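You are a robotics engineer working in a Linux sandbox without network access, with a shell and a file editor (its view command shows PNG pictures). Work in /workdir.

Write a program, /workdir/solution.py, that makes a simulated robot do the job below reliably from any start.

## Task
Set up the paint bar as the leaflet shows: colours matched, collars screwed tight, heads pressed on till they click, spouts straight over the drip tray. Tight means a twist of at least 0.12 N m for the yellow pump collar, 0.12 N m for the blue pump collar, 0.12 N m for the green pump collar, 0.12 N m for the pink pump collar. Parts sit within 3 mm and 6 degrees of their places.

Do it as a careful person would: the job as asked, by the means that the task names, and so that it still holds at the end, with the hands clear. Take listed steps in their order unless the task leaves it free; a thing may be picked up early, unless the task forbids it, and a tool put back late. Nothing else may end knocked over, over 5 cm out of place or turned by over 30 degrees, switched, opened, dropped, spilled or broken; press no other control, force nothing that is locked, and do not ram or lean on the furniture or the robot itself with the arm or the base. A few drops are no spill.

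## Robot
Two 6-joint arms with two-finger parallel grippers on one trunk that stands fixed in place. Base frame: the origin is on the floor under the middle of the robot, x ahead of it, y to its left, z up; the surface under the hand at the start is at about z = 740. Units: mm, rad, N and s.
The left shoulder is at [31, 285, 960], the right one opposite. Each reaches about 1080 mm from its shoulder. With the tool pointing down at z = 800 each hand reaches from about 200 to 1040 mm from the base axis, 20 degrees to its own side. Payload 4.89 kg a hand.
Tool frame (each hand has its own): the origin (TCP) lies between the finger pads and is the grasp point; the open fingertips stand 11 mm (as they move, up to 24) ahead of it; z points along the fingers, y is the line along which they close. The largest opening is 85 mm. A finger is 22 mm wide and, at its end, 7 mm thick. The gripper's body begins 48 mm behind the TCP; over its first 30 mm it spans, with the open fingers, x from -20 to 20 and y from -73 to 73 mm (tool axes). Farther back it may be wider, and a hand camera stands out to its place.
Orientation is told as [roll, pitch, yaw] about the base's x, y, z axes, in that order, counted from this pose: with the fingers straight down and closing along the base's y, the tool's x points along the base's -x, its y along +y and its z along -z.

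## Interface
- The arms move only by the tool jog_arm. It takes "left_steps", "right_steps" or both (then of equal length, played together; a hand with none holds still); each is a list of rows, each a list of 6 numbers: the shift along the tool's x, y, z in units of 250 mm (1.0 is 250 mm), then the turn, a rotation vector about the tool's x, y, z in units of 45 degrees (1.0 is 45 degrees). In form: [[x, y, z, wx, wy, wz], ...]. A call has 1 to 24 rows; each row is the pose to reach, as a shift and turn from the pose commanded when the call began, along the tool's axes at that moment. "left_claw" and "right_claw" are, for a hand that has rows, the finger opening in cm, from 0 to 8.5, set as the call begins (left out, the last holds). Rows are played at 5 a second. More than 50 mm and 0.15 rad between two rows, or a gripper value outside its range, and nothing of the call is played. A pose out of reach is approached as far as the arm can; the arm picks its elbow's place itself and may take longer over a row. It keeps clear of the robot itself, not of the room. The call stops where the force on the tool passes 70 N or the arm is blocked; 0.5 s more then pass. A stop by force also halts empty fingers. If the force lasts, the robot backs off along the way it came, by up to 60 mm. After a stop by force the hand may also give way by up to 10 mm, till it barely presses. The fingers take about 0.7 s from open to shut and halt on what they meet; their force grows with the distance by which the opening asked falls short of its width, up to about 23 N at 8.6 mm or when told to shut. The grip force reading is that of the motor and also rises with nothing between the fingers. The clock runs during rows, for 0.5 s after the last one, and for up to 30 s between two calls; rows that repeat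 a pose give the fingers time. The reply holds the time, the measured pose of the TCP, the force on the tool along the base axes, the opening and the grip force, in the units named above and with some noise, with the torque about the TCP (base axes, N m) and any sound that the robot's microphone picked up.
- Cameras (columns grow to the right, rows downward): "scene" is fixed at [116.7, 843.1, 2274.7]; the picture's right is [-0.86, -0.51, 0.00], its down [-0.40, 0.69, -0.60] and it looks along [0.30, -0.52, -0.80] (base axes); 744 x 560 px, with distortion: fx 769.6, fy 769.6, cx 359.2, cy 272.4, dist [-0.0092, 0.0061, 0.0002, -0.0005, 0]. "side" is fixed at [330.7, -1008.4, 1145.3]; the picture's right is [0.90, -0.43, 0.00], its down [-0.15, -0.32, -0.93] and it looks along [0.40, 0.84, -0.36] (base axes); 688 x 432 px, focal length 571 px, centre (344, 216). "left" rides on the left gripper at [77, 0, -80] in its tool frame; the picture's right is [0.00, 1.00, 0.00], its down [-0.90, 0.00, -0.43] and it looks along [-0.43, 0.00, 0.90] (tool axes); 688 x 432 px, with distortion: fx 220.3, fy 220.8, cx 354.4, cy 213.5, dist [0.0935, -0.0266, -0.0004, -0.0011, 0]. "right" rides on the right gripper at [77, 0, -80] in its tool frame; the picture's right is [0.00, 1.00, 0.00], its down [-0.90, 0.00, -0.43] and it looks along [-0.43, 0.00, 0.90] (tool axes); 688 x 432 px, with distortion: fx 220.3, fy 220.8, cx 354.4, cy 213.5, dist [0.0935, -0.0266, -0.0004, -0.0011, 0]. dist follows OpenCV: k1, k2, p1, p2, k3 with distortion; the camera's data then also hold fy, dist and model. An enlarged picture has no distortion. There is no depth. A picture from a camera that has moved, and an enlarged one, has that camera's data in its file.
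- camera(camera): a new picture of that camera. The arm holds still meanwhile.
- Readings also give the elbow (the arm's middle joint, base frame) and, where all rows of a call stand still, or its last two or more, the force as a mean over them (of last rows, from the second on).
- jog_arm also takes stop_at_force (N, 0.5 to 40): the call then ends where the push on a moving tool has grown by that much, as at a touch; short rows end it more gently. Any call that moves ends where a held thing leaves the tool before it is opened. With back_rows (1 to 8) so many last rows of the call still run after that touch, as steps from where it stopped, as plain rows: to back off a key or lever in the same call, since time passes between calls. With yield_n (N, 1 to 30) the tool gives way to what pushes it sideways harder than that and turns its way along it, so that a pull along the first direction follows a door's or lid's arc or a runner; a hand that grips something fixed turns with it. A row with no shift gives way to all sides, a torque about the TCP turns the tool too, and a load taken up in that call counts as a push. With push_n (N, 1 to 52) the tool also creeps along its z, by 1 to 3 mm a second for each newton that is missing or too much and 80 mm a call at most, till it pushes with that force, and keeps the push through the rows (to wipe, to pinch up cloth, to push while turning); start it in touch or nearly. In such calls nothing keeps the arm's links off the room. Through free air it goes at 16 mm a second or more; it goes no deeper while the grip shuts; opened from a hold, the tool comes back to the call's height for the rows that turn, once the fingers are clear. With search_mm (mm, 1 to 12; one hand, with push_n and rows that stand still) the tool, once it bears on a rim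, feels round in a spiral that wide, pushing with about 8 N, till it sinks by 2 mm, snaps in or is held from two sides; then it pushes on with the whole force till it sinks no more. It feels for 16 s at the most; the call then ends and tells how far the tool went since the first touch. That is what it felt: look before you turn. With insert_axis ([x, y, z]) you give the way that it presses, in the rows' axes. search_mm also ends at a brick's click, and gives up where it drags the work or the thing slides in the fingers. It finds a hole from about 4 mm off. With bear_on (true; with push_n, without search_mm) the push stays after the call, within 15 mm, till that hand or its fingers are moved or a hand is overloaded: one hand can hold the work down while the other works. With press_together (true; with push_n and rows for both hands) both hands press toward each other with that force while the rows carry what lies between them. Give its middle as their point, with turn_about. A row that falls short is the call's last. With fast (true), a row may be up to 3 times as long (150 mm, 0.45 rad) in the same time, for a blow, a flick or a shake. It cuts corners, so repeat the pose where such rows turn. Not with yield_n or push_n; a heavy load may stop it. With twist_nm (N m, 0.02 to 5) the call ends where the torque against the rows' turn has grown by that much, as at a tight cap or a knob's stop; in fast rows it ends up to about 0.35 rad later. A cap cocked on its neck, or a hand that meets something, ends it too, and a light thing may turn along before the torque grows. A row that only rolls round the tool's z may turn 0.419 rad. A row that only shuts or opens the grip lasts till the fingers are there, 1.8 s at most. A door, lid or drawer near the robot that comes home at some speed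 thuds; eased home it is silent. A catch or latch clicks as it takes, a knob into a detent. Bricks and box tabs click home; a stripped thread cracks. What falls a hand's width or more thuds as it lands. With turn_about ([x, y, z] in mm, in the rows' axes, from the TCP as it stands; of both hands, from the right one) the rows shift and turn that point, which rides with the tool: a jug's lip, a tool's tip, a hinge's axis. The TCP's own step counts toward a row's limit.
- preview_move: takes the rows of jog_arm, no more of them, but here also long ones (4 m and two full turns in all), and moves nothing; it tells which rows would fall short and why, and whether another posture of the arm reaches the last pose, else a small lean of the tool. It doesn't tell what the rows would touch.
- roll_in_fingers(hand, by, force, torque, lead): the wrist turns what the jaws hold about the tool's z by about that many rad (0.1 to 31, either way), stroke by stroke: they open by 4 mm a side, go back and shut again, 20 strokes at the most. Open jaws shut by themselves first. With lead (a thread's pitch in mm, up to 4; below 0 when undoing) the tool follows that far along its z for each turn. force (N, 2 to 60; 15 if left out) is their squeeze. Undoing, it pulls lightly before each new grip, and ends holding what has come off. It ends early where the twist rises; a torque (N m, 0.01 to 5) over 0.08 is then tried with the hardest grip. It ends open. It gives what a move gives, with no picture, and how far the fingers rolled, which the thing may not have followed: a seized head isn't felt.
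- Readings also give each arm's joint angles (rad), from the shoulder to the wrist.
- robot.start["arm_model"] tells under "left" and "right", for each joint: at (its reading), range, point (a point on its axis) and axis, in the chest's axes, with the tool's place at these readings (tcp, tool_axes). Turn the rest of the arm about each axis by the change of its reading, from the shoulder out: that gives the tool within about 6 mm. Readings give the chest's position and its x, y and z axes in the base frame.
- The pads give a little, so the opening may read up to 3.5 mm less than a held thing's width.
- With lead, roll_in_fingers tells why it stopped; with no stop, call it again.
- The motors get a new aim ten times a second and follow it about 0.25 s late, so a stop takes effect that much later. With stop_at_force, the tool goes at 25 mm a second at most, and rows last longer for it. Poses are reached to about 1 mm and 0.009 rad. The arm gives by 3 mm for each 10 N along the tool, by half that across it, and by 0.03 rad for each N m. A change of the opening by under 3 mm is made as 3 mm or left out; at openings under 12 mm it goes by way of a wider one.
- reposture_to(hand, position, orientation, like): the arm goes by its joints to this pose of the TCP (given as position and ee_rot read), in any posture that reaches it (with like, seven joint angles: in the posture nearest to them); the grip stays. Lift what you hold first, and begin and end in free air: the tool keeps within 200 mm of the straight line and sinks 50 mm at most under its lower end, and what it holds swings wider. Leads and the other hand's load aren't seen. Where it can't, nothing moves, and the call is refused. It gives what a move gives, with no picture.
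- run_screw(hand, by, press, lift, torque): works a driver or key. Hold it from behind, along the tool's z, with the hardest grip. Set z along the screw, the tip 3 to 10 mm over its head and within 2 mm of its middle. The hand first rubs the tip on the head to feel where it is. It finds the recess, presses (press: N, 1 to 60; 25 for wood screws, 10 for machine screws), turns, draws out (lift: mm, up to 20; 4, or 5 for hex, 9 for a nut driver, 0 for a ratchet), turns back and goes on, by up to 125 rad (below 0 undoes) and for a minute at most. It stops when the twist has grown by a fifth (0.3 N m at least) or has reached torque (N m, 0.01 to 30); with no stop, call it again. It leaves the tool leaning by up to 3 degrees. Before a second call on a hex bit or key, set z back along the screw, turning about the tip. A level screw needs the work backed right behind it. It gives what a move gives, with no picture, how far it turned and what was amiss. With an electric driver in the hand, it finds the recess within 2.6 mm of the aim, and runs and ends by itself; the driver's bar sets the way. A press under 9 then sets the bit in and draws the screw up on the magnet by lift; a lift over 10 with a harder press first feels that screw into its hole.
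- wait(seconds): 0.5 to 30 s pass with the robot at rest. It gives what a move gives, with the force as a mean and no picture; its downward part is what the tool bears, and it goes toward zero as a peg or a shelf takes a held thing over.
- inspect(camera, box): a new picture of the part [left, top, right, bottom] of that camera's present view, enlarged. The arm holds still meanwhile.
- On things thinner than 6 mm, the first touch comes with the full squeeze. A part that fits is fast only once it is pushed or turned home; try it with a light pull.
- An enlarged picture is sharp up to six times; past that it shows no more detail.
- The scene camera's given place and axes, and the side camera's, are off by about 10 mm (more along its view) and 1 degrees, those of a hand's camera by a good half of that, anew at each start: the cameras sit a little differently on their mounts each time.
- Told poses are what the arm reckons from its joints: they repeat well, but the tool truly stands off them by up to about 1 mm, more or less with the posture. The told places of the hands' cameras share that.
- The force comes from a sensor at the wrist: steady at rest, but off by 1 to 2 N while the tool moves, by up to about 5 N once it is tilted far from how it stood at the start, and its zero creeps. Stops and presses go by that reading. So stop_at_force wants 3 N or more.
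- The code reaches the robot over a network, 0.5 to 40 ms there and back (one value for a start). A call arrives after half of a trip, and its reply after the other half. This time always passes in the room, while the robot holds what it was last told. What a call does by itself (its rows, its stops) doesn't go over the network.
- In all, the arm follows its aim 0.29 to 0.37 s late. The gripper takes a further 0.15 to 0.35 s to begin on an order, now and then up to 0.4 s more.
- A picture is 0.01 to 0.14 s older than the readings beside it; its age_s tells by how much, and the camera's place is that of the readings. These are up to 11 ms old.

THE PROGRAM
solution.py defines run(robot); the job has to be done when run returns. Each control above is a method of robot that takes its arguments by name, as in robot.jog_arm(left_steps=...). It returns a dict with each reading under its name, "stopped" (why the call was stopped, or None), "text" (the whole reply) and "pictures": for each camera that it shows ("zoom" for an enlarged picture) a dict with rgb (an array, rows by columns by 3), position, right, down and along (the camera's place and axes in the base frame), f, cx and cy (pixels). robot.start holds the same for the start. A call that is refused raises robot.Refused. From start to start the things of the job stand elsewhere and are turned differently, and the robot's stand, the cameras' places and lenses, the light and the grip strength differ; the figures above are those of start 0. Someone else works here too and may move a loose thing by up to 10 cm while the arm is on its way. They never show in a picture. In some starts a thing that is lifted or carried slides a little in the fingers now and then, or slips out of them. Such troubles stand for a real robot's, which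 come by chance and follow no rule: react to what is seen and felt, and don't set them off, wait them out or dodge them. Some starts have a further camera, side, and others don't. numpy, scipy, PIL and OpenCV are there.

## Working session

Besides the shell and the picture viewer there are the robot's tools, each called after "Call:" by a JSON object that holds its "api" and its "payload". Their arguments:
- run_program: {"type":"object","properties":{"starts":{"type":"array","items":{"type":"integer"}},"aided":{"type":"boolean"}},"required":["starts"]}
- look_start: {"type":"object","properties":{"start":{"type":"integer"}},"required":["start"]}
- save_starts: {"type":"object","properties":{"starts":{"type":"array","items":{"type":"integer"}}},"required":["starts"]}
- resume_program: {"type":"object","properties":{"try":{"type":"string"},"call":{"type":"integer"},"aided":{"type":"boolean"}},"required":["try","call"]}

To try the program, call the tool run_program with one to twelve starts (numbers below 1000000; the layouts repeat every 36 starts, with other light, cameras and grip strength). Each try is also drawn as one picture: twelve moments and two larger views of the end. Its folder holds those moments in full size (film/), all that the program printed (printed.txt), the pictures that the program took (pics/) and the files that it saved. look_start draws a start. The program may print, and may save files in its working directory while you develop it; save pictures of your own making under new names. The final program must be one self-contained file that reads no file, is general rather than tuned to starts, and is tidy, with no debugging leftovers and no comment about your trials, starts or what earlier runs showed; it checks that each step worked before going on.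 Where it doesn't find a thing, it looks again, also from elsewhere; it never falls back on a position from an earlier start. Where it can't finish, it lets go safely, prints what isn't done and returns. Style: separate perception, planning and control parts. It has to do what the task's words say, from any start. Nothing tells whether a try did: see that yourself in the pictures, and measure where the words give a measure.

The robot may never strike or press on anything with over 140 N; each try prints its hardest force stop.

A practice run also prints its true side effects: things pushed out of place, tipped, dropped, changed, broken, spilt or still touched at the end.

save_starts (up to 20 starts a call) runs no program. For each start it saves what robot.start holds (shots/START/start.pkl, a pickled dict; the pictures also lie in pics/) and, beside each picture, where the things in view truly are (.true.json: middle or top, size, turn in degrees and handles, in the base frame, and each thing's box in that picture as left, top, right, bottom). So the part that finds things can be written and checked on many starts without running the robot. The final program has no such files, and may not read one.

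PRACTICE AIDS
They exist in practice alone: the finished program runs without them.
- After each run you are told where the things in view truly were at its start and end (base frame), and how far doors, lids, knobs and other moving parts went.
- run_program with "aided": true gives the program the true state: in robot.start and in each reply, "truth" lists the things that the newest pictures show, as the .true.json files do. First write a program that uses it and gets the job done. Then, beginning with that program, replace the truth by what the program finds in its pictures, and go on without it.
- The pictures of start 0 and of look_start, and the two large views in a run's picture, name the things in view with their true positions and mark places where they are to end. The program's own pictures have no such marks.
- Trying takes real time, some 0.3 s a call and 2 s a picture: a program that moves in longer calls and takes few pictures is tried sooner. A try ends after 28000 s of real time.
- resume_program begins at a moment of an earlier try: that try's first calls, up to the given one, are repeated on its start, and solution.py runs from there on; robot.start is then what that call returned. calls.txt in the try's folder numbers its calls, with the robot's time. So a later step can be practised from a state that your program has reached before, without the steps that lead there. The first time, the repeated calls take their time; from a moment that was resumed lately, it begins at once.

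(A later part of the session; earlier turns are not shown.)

```bash
cd /workdir && cat src/20_perception.py | sed -n 420,660p; cat src/40_control.py
```

```text
    """This pose of a head or a pump, with its thin end raised."""
    hinge = unit(np.cross(pose[:3, :3] @ body.shape.box.mean(0), UP))
    return frame(pose[:3, 3], hinge * np.radians(degrees)) @ frame(-pose[:3, 3]) @ pose


def spread_of(body):
    """How freely a body at its present pose may have shifted and turned."""
    if body.kind == "pump":
        return LYING if body.pose[2, 3] < TABLE + 19 else UNSETTLED
    return RESTING if body.pose[2, 3] < TABLE + 3 and body.pose[2, 2] > 0.998 else UNSETTLED


# A head has much the same outline when it is turned over.
TURNED_OVER = shift(z=HEAD_HEIGHT) @ turn("x", 180)


def find(body, views, known, hints, origin, half_size):
    """Looks for body at the hinted poses and round origin; gives the best score and pose."""
    known = [other for other in known if other.name != body.name]
    radii = (14, 8, 5, 3) if body.kind == "leaflet" else COARSE

    def rated(start, handicap):
        trial = body.at(start)
        score, trial.pose = refine([trial], start, spread_of(trial), views, known, radii)
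        return score - handicap - 0.03 * max(misfit(trial, known) - 2, 0), trial.pose

    tries = [(0.0, None)] + [rated(hint, 0) for hint in hints]
    for unusual, stances in enumerate(STANCES[body.kind]):
        if not unusual or best_of(tries)[0] < (0.82 if hints else SURE[body.kind] + 0.2):
            tries += [rated(pose, 0.05 * unusual) for pose in search(body, views, known, origin, half_size, stances)]
    pose = best_of(tries)[1]
    if pose is not None and body.kind == "head":
        tries.append(rated(pose @ TURNED_OVER, 0.05))
    if pose is not None and body.kind in ("head", "pump") and misfit(body.at(pose), known) > 2:
        tries += [rated(propped(body, pose, degrees), 0.05) for degrees in (12, 24, 36)]
    return best_of(tries)


def calibrate(camera, stand, views):
    """Learns the camera's mounting from its views of the stand."""
    own = [view for view in views if view.camera is camera]
    fit([stand], RESTING, own, [], (16, 12, 9, 6, 4, 3, 2, 1.5, 1.2), camera=camera)
    return agreement([stand], own, [])


def settled(body, pose):
    """The pose in which a fallen body rests on the table, if there is one near this pose."""
    for stance in FALLEN.get(body.kind, ()):
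        spin = pose[:2, :3] @ stance[:2, :3].T
        rest = frame(rotvec=UP * np.arctan2(spin[1, 0] - spin[0, 1], spin.trace())) @ stance
        rest = shift(*carry(pose - rest, body.shape.box).mean(0)[:2], TABLE) @ rest
        if mismatch(body, pose, rest) < 5.5:
            return rest
    return pose


def levelled(pose):
    """The same pose of a round thing, rolled about its axis till its y axis is level."""
    axis = pose[:3, 2]
    if abs(axis[2]) > 0.99:
        return pose
    across, level = unit(np.cross(UP, axis)), pose.copy()
    level[:3, :3] = np.c_[np.cross(across, axis), across, axis]
    return level


class Scene:
    """Everything that is known about the things on the table."""

    def __init__(self):
        self.stand, self.tray, self.room = Body("stand"), Body("tray"), Body("room")
        self.leaflet, self.holder = Body("leaflet"), Body("holder")
        self.bottles, self.pumps, self.heads = (
            {colour: Body(kind, colour) for colour in COLOURS} for kind in ("bottle", "pump", "head"))
        self.parts = [*self.bottles.values(), *self.pumps.values(), *self.heads.values(), self.tray]
        self.pockets = {}
        self.seated = []

    @property
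    def known(self):
        bodies = [self.stand, self.room, self.leaflet, self.holder] + self.parts
        return [body for body in bodies if body.pose is not None]

    def others(self, body):
        return [other for other in self.known if other is not body]

    def put(self, body, pose):
        """Notes a new pose; what is seated in the stand goes with it."""
        if body is self.stand and body.pose is not None:
            for part in self.seated:
                part.pose = pose @ inv(body.pose) @ part.pose
        if body.kind in SYMMETRIES and body.pose is not None:
            pose = most_alike(pose @ SYMMETRIES[body.kind], body.pose)
        body.pose = levelled(pose) if body.kind == "pump" else settled(body, pose)

    def read_labels(self, views):
        """Gives each colour the pocket whose label shows it."""
        votes = np.zeros((len(LABELS), len(COLOURS)))
        for view, (k, patches) in product(views, enumerate(LABELS)):
            shown = view.looks[view.covered([carry(self.stand.pose, patches[0])], 0)]
            votes[k] += [(shown == LOOKS.index(colour)).sum() / (len(shown) + 10) for colour in COLOURS]
        self.pockets = {COLOURS[c]: k for k, c in zip(*linear_sum_assignment(-votes))}

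    def group(self, body):
        """A body, with what moves when it does."""
        return [body] + (self.seated if body is self.stand else [])

    def locate(self, body, views, within=None, least=0.0):
        """Searches for body, everywhere or within a distance of where it was; tells if it is found."""
        area = (shift(*body.pose[:2, 3], TABLE), (within, within)) if within else WORK_AREA
        hints = [] if body.pose is None else [body.pose]
        if hints and body in self.parts and self.base_of(body) in [self.stand] + self.seated:
            heights = {"pump": (0, 7, 13), "head": (0, 7.5), "tray": (0, 4)}.get(body.kind, (0,))
            turns = range(0, 360, 30) if body.kind == "head" else (0,)
            hints += [self.nearest_place(body) @ shift(z=height) @ turn("z", angle)
                      for height, angle in product(heights, turns)]
        if hints and body is self.tray:
            hints += list(body.pose @ shift(y=np.array([-16, -8, 8, 16])))
        scenery = [other for other in self.known if other not in self.group(body)[1:]]
        score, pose = find(body, views, scenery, hints, *area)
        if score < max(SURE[body.kind], least):
            return False
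        self.put(body, pose)
        return True

    def confirm(self, body, view, spread=None):
        """Refines the pose of body from one view; gives the agreement, or 0 if it is not about there."""
        group, on_stem = self.group(body), body.kind == "head" and spread is not None
        if body is self.stand or spread is UNMOVED:
            score, pose = refine(group, body.pose, UNMOVED, [view], self.known, NEAR)
            if score < 0.7 and body is self.stand:
                moved, shifted = refine(group, body.pose, RESTING, [view], self.known, FINE)
                score, pose = (moved, shifted) if moved > max(score + 0.15, 0.55) else (score, pose)
        else:
            starts = body.pose @ SWIVELS if on_stem else [body.pose]
            score, pose = best_of(refine(group, start, spread or spread_of(body), [view], self.known, FINE)
                                  for start in starts)
        if score < SURE[body.kind] + (0.03 if on_stem else -0.05):
            return 0.0
        self.put(body, pose)
        return score

    def note_turned_over(self, head, view):
        """Notes and tells whether a close view shows the head the other way up than it was thought to lie."""
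        (score, _), (better, pose) = (refine([head], start, spread_of(head.at(start)), [view], self.known, FINE)
                                      for start in (head.pose, head.pose @ TURNED_OVER))
        if better > score + 0.04:
            self.put(head, pose)
        return better > score + 0.04

    def follow(self, body, view):
        """Checks in one view whether body has stayed or been moved nearby; tells if it is seen."""
        score = self.confirm(body, view)
        if body is self.tray:
            return self.locate(body, [view], 140, score + 0.04) or score > 0
        return score > 0.7 or self.locate(body, [view], 140, score + 0.1) or score > 0

    def follow_moves(self, view, besides):
        """Finds other loose things again that this view should show and does not; tells if any has moved."""
        moved = False
        for body in [self.stand, self.holder] + self.parts:
            if body.pose is None or body in self.seated or body is besides:
                continue
            group, before = self.group(body), body.pose
            shown = sum((line.depths < 400).sum() for _, _, line in traces(group, [view], self.known, False))
            if shown > 40 and agreement(group, [view], self.known) < 0.3 and not self.confirm(body, view):
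                self.locate(body, [view], 140, SURE[body.kind] + 0.15)
            moved |= mismatch(body, before, body.pose) > 6
        return moved

    def in_hand(self, body, view, held):
        """The pose of a held body in the tool frame, given the one that it had."""
        def refined(slip, spread, radii):
            return refine([body], view.tool @ slip @ held, spread, [view], self.known, radii, view.tool)

        score, pose = refined(EYE, GRIPPED, FINE[1:])
        if score < 0.8:
            pads = held[:3, 3] * (1, 0, 1) if body.kind in ("pump", "head") else UP * 12
            slips = [frame(pads + (x, 0, z)) @ turn("y", angle) @ frame(-pads) for x, z, angle in
                     product((0, -10, 10), range(0, 41 if body.kind == "bottle" else 11, 10), (0, -20, 20))]
            spread = SLIPPED
            if body.kind == "head":
                slips, spread = [slip @ held @ swivel @ inv(held) for slip in slips for swivel in SWIVELS[:5]], ROLLED
            better, slipped = best_of(refined(slip, spread, (8,) + FINE) for slip in slips)
            if better > max(score + 0.1, 0.55):
                score, pose = better, slipped
        return inv(view.tool) @ pose if score > 0.45 else held

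    def base_of(self, part):
        """The body that this part is fitted to."""
        return {"pump": self.bottles, "head": self.pumps}.get(part.kind, {}).get(part.colour, self.stand)

    def places(self, part):
        """The poses, all alike, at which a part belongs."""
        base = self.base_of(part).pose
        if part.kind == "bottle":
            seat = base @ shift(POCKET_X, POCKET_YS[self.pockets[part.colour]], POCKET_FLOOR)
        elif part.kind == "tray":
            seat = base @ shift(RECESS_X, 0, RECESS_FLOOR)
        else:
            seat = frame(carry(base, UP * (COLLAR_SEAT if part.kind == "pump" else HEAD_SEAT))[0])
            seat[:3, :3] = (self.stand.pose @ turn("z", 180))[:3, :3]
        return seat @ SYMMETRIES.get(part.kind, EYE[None])

    def nearest_place(self, part):
        return most_alike(self.places(part), part.pose)

    def misplacement(self, part):
        """How far a part is beside its place and above it, in mm, and how it leans and is turned, in degrees."""
        error = twist_of(inv(self.nearest_place(part)) @ part.pose)
        lean = angle_between(part.pose[:3, 2], UP)
        return norm(error[:2]), error[2], lean, 0.0 if part.kind == "pump" else np.degrees(abs(error[5]))

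    def note_seating(self, part):
        """Notes and tells whether a part stands at its place, so that it need not be carried again."""
        base = self.base_of(part)
        limits = {"pump": (6, 17, 25, 180), "head": (4, 10.5, 15, 180)}.get(part.kind, (2.4, 2.6, 4, 4))
        seated = (base is self.stand or base in self.seated) and (np.abs(self.misplacement(part)) <= limits).all()
        self.seated = [other for other in self.seated if other is not part] + [part] * bool(seated)
        if seated and part.kind in ("bottle", "tray"):
            part.pose = self.nearest_place(part)
        return seated

    def when_finished(self):
        """The bodies as they will stand once the job is done."""
        future = Scene()
        future.pockets = self.pockets
        for name in ("stand", "room", "leaflet", "holder"):
            getattr(future, name).pose = getattr(self, name).pose
        for part in future.parts:
            part.pose = future.places(part)[0]
        return future.known


# ======================================================================================
# Control: one hand's moves, grip, senses and camera
# ======================================================================================

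ROW_UNITS = np.repeat([250.0, np.pi / 4], 3)
ROWS_PER_CALL = 20


class Hand:
    """Plays tool poses as rows, and keeps the pose last commanded and the last readings."""

    def __init__(self, robot, name):
        self.robot, self.name, self.reply = robot, name, robot.start
        self.arm = Arm(name, robot.start)
        self.camera = Camera(robot.start["pictures"][name])
        self.aim = self.tool
        self.clicked = False

    def reading(self, key):
        return np.array(self.reply[f"{self.name}_{key}"], float)

    @property
    def tool(self):
        turned = Rotation.from_euler("xyz", self.reading("ee_rot"))
        return frame(self.reading("position"), turned.as_rotvec()) @ DOWNWARD

    @property
    def gap(self):
        return float(np.clip(self.reading("finger_gap"), 0, 85))

    @property
    def downward(self):
        """The way down, in the tool's axes."""
        return (-self.aim[2, :3]).tolist()

    def send(self, rows, gap=None, **guards):
        """One call of rows in mm and rad; tells whether it ran to its end.

        Rows count from the commanded pose, which is never told: it is tracked here, and drawn
        toward the measured pose, which scatters round it."""
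        if gap is not None:
            guards[f"{self.name}_claw"] = float(np.clip(gap, 0, 85)) / 10
        try:
            self.reply = self.robot.jog_arm(**{f"{self.name}_steps": (rows / ROW_UNITS).tolist()}, **guards)
        except self.robot.Refused as refusal:
            raise Trouble(f"a move was refused: {refusal}") from refusal
        self.clicked |= any(line.startswith("heard") and ("snap" in line or "click" in line)
                            for line in self.reply["text"].splitlines())
        self.aim = self.aim @ frame(rows[-1, :3], rows[-1, 3:])
        astray = twist_of(inv(self.aim) @ self.tool)
        lost = self.reply["stopped"] or "push_n" in guards or norm(astray[:3]) > 3 or norm(astray[3:]) > 0.03
        self.aim = self.tool if lost else self.aim @ frame(astray[:3] / 2, astray[3:] / 3)
        return not self.reply["stopped"]

    def play(self, tools, gap=None, **guards):
        """Goes through the tool poses; tells whether nothing stopped the hand."""
        for first in range(0, len(tools), ROWS_PER_CALL):
            batch = tools[first:first + ROWS_PER_CALL]
            if not self.send(np.array([twist_of(inv(self.aim) @ tool) for tool in batch]), gap, **guards):
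                return False
            if not guards and 5 < norm(self.tool[:3, 3] - batch[-1][:3, 3]) < 25:
                self.send(twist_of(inv(self.aim) @ batch[-1]) * np.array([[0.5], [1]]))
            if not guards and norm(self.tool[:3, 3] - batch[-1][:3, 3]) > 12:
                raise Trouble(f"the {self.name} hand fell short")
        return True

    def go(self, tool, step=25.0, **guards):
        """A short straight move."""
        way = twist_of(inv(self.aim) @ tool)
        count = int(max(norm(way[:3]) / step, norm(way[3:]) / 0.1)) + 1
        shares = np.arange(1, count + 1)[:, None] / count
        return self.play(self.aim @ frame(way[:3] * shares, way[3:] * shares), **guards)

    def lower(self, distance, force, step=4.0):
        """Goes straight down; tells whether something stopped the hand with this force."""
        return not self.go(shift(z=-distance) @ self.aim, step, stop_at_force=force)

    def feel_in(self, force, radius):
        """Feels round for the way down while bearing on a rim."""
        self.send(np.zeros((3, 6)), push_n=force, search_mm=radius, insert_axis=self.downward)

    def sweep(self, centre, degrees, step, lead=0.0, **guards):
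        """Turns about the vertical through centre, rising by lead for each anticlockwise turn."""
        angles = np.linspace(0, degrees, min(int(abs(degrees) / step) + 2, 25))[1:]
        tools = frame(centre) @ shift(z=lead * angles / 360) @ turn("z", angles) @ frame(-centre) @ self.aim
        return self.send(np.c_[(inv(self.aim) @ tools)[:, :3, 3], np.outer(np.radians(angles), self.aim[2, :3])],
                         **guards)

    def twist_about(self, centre):
        """The torque on the tool about the vertical through centre, in N m."""
        lever = (self.tool[:3, 3] - centre) / 1000
        return self.reading("ft_torque")[2] + np.cross(lever, self.reading("ft_force"))[2]

    def grip(self, gap):
        self.send(np.zeros((1, 6)), gap)
        for _ in range(2):
            if gap > 0 and abs(self.gap - gap) > 3.5:
                self.send(np.zeros((2, 6)))

    def holds(self, grasp):
        return max(grasp.width - 4.5, 1.5) < self.gap < grasp.width + 3

    def look(self, points=None):
        """A new view: the whole picture, or the part with these points enlarged."""
        if points is None:
            picture = self.robot.camera(camera=self.name)["pictures"][self.name]
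        else:
            box = self.camera.box_round(self.tool, points)
            picture = self.robot.inspect(camera=self.name, box=box)["pictures"]["zoom"]
        return View(self.camera, picture, self.tool, self.gap)

    def first_view(self):
        return View(self.camera, self.robot.start["pictures"][self.name], self.tool, self.gap)
```

```bash
cd /workdir && cat src/50_job.py | sed -n 1,330p
```

```text
# ======================================================================================
# The job
# ======================================================================================

# Heights above its place at which a part first meets what takes it, at which the hand may let it
# go, and at which the hand looks at both; and the force with which it is pushed home.
Fitting = namedtuple("Fitting", "meeting entered overview push")
FITTINGS = {"bottle": Fitting(36 - POCKET_FLOOR, 4.0, 70, 9),
            "pump": Fitting(179 - COLLAR_SEAT, 26.0, 104, 9),
            "tray": Fitting(16 - RECESS_FLOOR, 1.9, 38, 9),
            "head": Fitting(STEM_TOP - HEAD_SEAT, 3.0, 36, 13.5)}
TIGHT, TIGHTENING = 0.15, 0.2
HARD_PUSH = 24.0
PATIENCE = 7.0

# What the working hand holds: the body, the grasp, and the body's pose in the tool frame.
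Load = namedtuple("Load", "body grasp held")


class Moved(Trouble):
    """Things are not where the plan had them; the hand is empty and clear."""


class Lost(Trouble):
    """A thing is nowhere to be seen."""


class Job:
    def __init__(self, robot):
        self.hands = [Hand(robot, name) for name in ("left", "right")]
        self.arms = [hand.arm for hand in self.hands]
        self.scene = Scene()
        self.hand = None
        self.load = None
        self.missing = set()
        self.fastened = set()
        self.straightened = set()
        self.effort = dict.fromkeys(self.scene.parts + [self.scene.holder], 0.0)
        self.holder_home = None

    # ---- getting about -----------------------------------------------------------------

    @property
    def active(self):
        return self.hand and self.hand.arm

    def use(self, arm):
        """Makes this arm the working one, with the other parked."""
        if self.active not in (None, arm):
            self.park()
        self.hand = self.hands[self.arms.index(arm)]
        return self.hand

    def park(self):
        if self.hand:
            self.travel(parking(self.hand.arm), 85)
        self.hand = None

    def travel(self, tool, gap=None):
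        """Takes the working hand, with what it holds, over the things to a tool pose."""
        hand, body = self.hand, self.load and self.load.body
        cargo = body and carry(self.load.held, body.shape.skin)
        if body and body.kind == "bottle":
            cargo = np.r_[cargo, cargo - 25 * tool[2, :3]]
        route = plan_route(hand.arm, hand.aim, tool, max(gap or 0, hand.gap), self.scene.others(body), cargo)
        if not hand.play(route, gap):
            raise Trouble(f"the {hand.name} hand was stopped on its way: {hand.reply['stopped']}")
        if body:
            body.pose = hand.tool @ self.load.held

    def back_off(self, distance=STANDOFF):
        """Draws the open hand away from what it stands at."""
        hand, shares = self.hand, np.linspace(0.1, 1, 5)[:, None]
        back = -hand.aim[:3, 2]
        inward = unit(np.r_[hand.arm.base[:2] - hand.aim[:2, 3], 0])
        ways = [frame(shares * distance * way) @ hand.aim
                for way in (back, unit(back + UP), UP, unit(back + 0.3 * inward))]
        rooms = [clearance(hand.arm, way, hand.gap, self.scene.known, cap=4)[0].min()
                 + min(hand.arm.spare(way).min(), 0) for way in ways]
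        hand.go(hand.arm.within_reach(ways[int(np.argmax(np.round(rooms)))][-1], -2))

    # ---- finding things ----------------------------------------------------------------

    def views_from(self, arm, tools, points=None):
        """Yields a view from each of these tool poses that the hand can get to."""
        self.use(arm)
        for tool in tools:
            if arm.spare(tool) > 0 and np.min(clearance(arm, tool[None], 85, self.scene.known, cap=30)) > 20:
                self.travel(tool, 85)
                yield self.hand.look(points)

    def survey(self):
        """Finds the stand, learns both cameras' mountings on it, and finds everything else."""
        scene, views = self.scene, [hand.first_view() for hand in self.hands]
        for hand in self.hands:
            hand.play(hand.arm.between(hand.aim, parking(hand.arm)))
            views.append(hand.look())
        middle = [tool_at((x, 0, TABLE + 360), 0, 12) for x in (500, 620, 400)]
        more = self.views_from(self.arms[0], middle)
        while not (poses := search(scene.stand, views, [], shift(760, 0, TABLE), (320, 320), STANCES["stand"][0])):
            views.append(next(more, None))
            if views[-1] is None:
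                raise Lost("the stand is not to be seen")
        scene.stand.pose = poses[0]
        scene.room.pose = frame(poses[0][:3, 3])
        for hand in reversed(self.hands):
            views += self.views_from(hand.arm, survey_poses(hand.arm, scene.stand))
            if calibrate(hand.camera, scene.stand, views) < SURE["stand"]:
                raise Trouble(f"the {hand.name} camera's views of the stand do not agree")
        scene.read_labels(views)
        for body in [scene.leaflet, scene.holder] + scene.parts:
            if not scene.locate(body, views) and body in scene.parts:
                self.missing.add(body)

    def look_for(self, body):
        """Looks for a body: first round where it was, then all over the table."""
        scene, views = self.scene, []
        last = scene.holder.pose if body.pose is None else body.pose
        rounds = [(arm, survey_poses(arm, scene.stand) + [parking(arm)]) for arm in self.arms]
        if last is not None:
            arm = max(self.arms, key=lambda arm: arm.side * last[1, 3] + 150 * (arm is self.active))
            rounds = [(arm, poses_round(arm, last[:3, 3]))] + rounds[::arm.side]
        for arm, tools in rounds:
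            for view in self.views_from(arm, tools):
                views.append(view)
                scene.follow_moves(view, body)
                if len(views) > 1 and scene.locate(body, views):
                    self.missing.discard(body)
                    if body in scene.parts:
                        scene.note_seating(body)
                    return
        raise Lost(f"the {body.name} is not to be seen")

    def look_over(self, tray):
        """A view that shows the whole tray from above."""
        views = self.views_from(self.active, overhead(self.active, tray), carry(tray.pose, 1.25 * TRAY.box))
        return next(views, None) or self.hand.look()

    def find_again(self, body, view):
        """Checks in this view that things lie where the plan has them."""
        scene, planned = self.scene, body.pose
        if not scene.follow(body, view):
            self.missing.add(body)
            raise Moved(f"the {body.name} is gone")
        if scene.follow_moves(view, body) or mismatch(body, planned, body.pose) > 7:
            raise Moved(f"something has moved at the {body.name}")

    def check_stand(self, view):
        """Notes where the stand now is, with all that is seated in it."""
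        if not (self.scene.confirm(self.scene.stand, view) or self.scene.follow(self.scene.stand, self.hand.look())):
            self.missing.add(self.scene.stand)
            raise Trouble("the stand is not where it was")

    # ---- picking up and putting down ---------------------------------------------------

    def approach(self, body, grasp):
        """Brings the open hand before a body, and makes sure that it lies as planned."""
        if body.kind == "tray":
            self.find_again(body, self.look_over(body))
        overseen = body.pose
        self.travel(body.pose @ grasp.tool @ BACKING[-1], grasp.opening)
        if body in self.scene.seated:
            self.check_stand(self.hand.look())
        else:
            self.find_again(body, self.hand.look())
        if body.kind == "tray":
            body.pose = overseen
        elif body.kind == "head" and body not in self.scene.seated:
            if self.scene.note_turned_over(body, self.hand.look(carry(body.pose, 1.3 * HEAD.box))):
                raise Moved(f"the {body.name} lies the other way up")

    def take(self, body, plan):
        """Shuts the fingers on a body."""
        grasp, hand = plan.grasp, self.use(plan.arm)
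        body.tried_grasps.append(body.pose @ grasp.tool)
        self.approach(body, grasp)
        tool = body.pose @ grasp.tool
        hand.go(tool @ shift(z=-40))
        if not hand.go(tool, 5, stop_at_force=6) and norm(hand.tool[:3, 3] - tool[:3, 3]) > 3:
            raise Trouble(f"the fingers met something at the {body.name}")
        hand.grip(0)
        hand.clicked = False
        if not hand.holds(grasp):
            raise Trouble(f"the fingers missed the {body.name}")
        along_pads = twist_of(inv(hand.tool) @ tool) * (1, 0, 1, 0, 1, 0)
        self.load = Load(body, grasp, frame(along_pads[:3], along_pads[3:]) @ inv(grasp.tool))

    def pick(self, body, plan):
        self.take(body, plan)
        self.fastened.discard(body)
        self.straightened.discard(body)
        if not self.hand.play(plan.exit @ self.hand.aim):
            raise Trouble(f"the {body.name} did not come along")
        body.pose = self.hand.tool @ self.load.held
        self.check_grip()

    def let_go(self):
        (body, grasp, held), self.load = self.load, None
        self.scene.put(body, self.hand.tool @ held)
        self.hand.grip(release_gap(grasp))
        self.back_off()

    def check_grip(self):
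        if not self.hand.holds(self.load.grasp):
            raise Trouble(f"the {self.load.body.name} has slipped out")

    def check_load(self, points):
        """Looks at the held body and these points, and notes how it sits in the fingers; gives the view.

        What is pinched at a thin part is mostly hidden by the fingers, and is taken to sit as it did."""
        body, grasp, held = self.load
        self.check_grip()
        view = self.hand.look(np.r_[carry(self.hand.tool @ held, body.shape.box), points])
        if grasp.width > 15:
            self.load = self.load._replace(held=self.scene.in_hand(body, view, held))
        body.pose = view.tool @ self.load.held
        return view

    def lay_down(self, pose):
        """Puts the held body down at this pose."""
        hand = self.hand
        self.travel(hand.arm.within_reach(shift(z=50) @ pose @ inv(self.load.held), 0))
        self.check_load(carry(pose, self.load.body.shape.box))
        tool = shift(z=20) @ pose @ inv(self.load.held)
        if crowding(hand.arm, tool[None], hand.gap, self.scene.others(self.load.body)) < np.inf:
            hand.go(tool)
        self.set_down()

    def relay(self, body, plan, brushed=()):
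        """Carries a body to a spot where it is easier to take; the fingers may shift the brushed ones."""
        self.missing.update(brushed)
        self.pick(body, plan)
        self.lay_down(plan.goal)
        if body.kind == "head":
            self.missing.add(body)

    def slide_holder(self, plan):
        self.pick(self.scene.holder, plan)
        self.set_down()
        self.scene.follow(self.scene.holder, self.hand.look())

    def free(self, part, plan):
        """Slides the holder aside for a part that cannot be taken as it lies."""
        if self.holder_home is None:
            self.holder_home = self.scene.holder.pose
        self.slide_holder(plan)
        self.missing.add(part)

    def return_holder(self):
        """Slides the holder back, if it was taken from its place."""
        scene, holder = self.scene, self.scene.holder
        while self.holder_home is not None and self.effort[holder] < PATIENCE:
            if holder in self.missing:
                self.attempt(holder, partial(self.look_for, holder))
            elif mismatch(holder, holder.pose, self.holder_home) < 12:
                self.holder_home = None
            elif plan := plan_slide(holder, self.holder_home, self.arms, scene.known):
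                self.attempt(holder, partial(self.slide_holder, plan))
            else:
                return

    # ---- clearing up after trouble -----------------------------------------------------

    def put_aside(self):
        """Lifts the held body clear and lays it on a free spot."""
        hand, (body, grasp, held) = self.hand, self.load
        rise = self.scene.nearest_place(body)[2, 3] + FITTINGS[body.kind].overview - (hand.tool @ held)[2, 3]
        if norm((hand.tool @ held - self.scene.nearest_place(body))[:2, 3]) < 30 and rise > 0:
            hand.go(hand.arm.within_reach(shift(z=rise) @ hand.aim, -2))
        self.lay_down(plan_laying(hand.arm, body, grasp, held, self.scene.known))

    def set_down(self):
        """Lowers the held body onto whatever is under it, and lets go."""
        hand = self.hand
        drop = carry(hand.aim @ self.load.held, self.load.body.shape.skin)[:, 2].min() - TABLE
        height = clearance(hand.arm, hand.aim[None], release_gap(self.load.grasp), [])[1][0]
        hand.lower(max(min(drop + 12, height - 0.5), 1), 3.5)
        self.let_go()

    def withdraw(self):
        """Opens the empty hand and draws it back; what has slipped out is taken to lie below."""
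        gap = max(self.hand.gap + 12, 25)
        if self.load:
            (body, grasp, held), self.load = self.load, None
            gap = max(gap, release_gap(grasp))
            pose = self.hand.tool @ held
            body.pose = shift(z=TABLE - carry(pose, body.shape.box)[:, 2].min()) @ pose
        self.hand.grip(gap)
        self.back_off()

    def recover(self, body):
        """After trouble: empties the hand safely and draws it back; the body has to be found anew."""
        self.missing.add(body)
        for step in (self.put_aside, self.set_down, self.withdraw) if self.hand else ():
            holding = self.load and self.hand.holds(self.load.grasp)
            try:
                if holding and (self.load.body is self.scene.holder or self.is_in(body)):
                    return self.let_go()
                if holding or step == self.withdraw:
                    return step()
            except Trouble as trouble:
                print(trouble)

    # ---- putting parts in their places -------------------------------------------------

    def target(self, part):
        scene, height = self.scene, THREAD_START - COLLAR_SEAT if part.kind == "pump" else 0
        rise = FITTINGS[part.kind].overview - height
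        return Target(shift(z=height) @ scene.places(part), rise, (scene.stand, scene.base_of(part)), True)

    def height_of(self, part):
        """How far the held part is above its place."""
        return (self.hand.tool @ self.load.held)[2, 3] - self.scene.nearest_place(part)[2, 3]

    def is_in(self, part):
        """Whether the held part has gone so far into what takes it that it is to stay."""
        offset = (self.hand.tool @ self.load.held - self.scene.nearest_place(part))[:3, 3]
        return norm(offset[:2]) < 12 and (offset[2] <= FITTINGS[part.kind].entered
                                          or part.kind == "head" and self.hand.clicked)

    def gauge(self, tray):
        """Rests the held tray on the stand's front lip, which levels it and tells how low it hangs."""
        scene, hand, held = self.scene, self.hand, self.load.held
        on_lip = frame(UP * FITTINGS["tray"].meeting - 10 * scene.stand.pose[:3, 0]) @ scene.nearest_place(tray)
        hand.go(shift(z=18) @ on_lip @ inv(held))
        if not hand.lower(26, 4.5, 2.5):
            raise Trouble("the tray is not felt on the stand")
        sag = (hand.tool @ held - on_lip)[2, 3]
```

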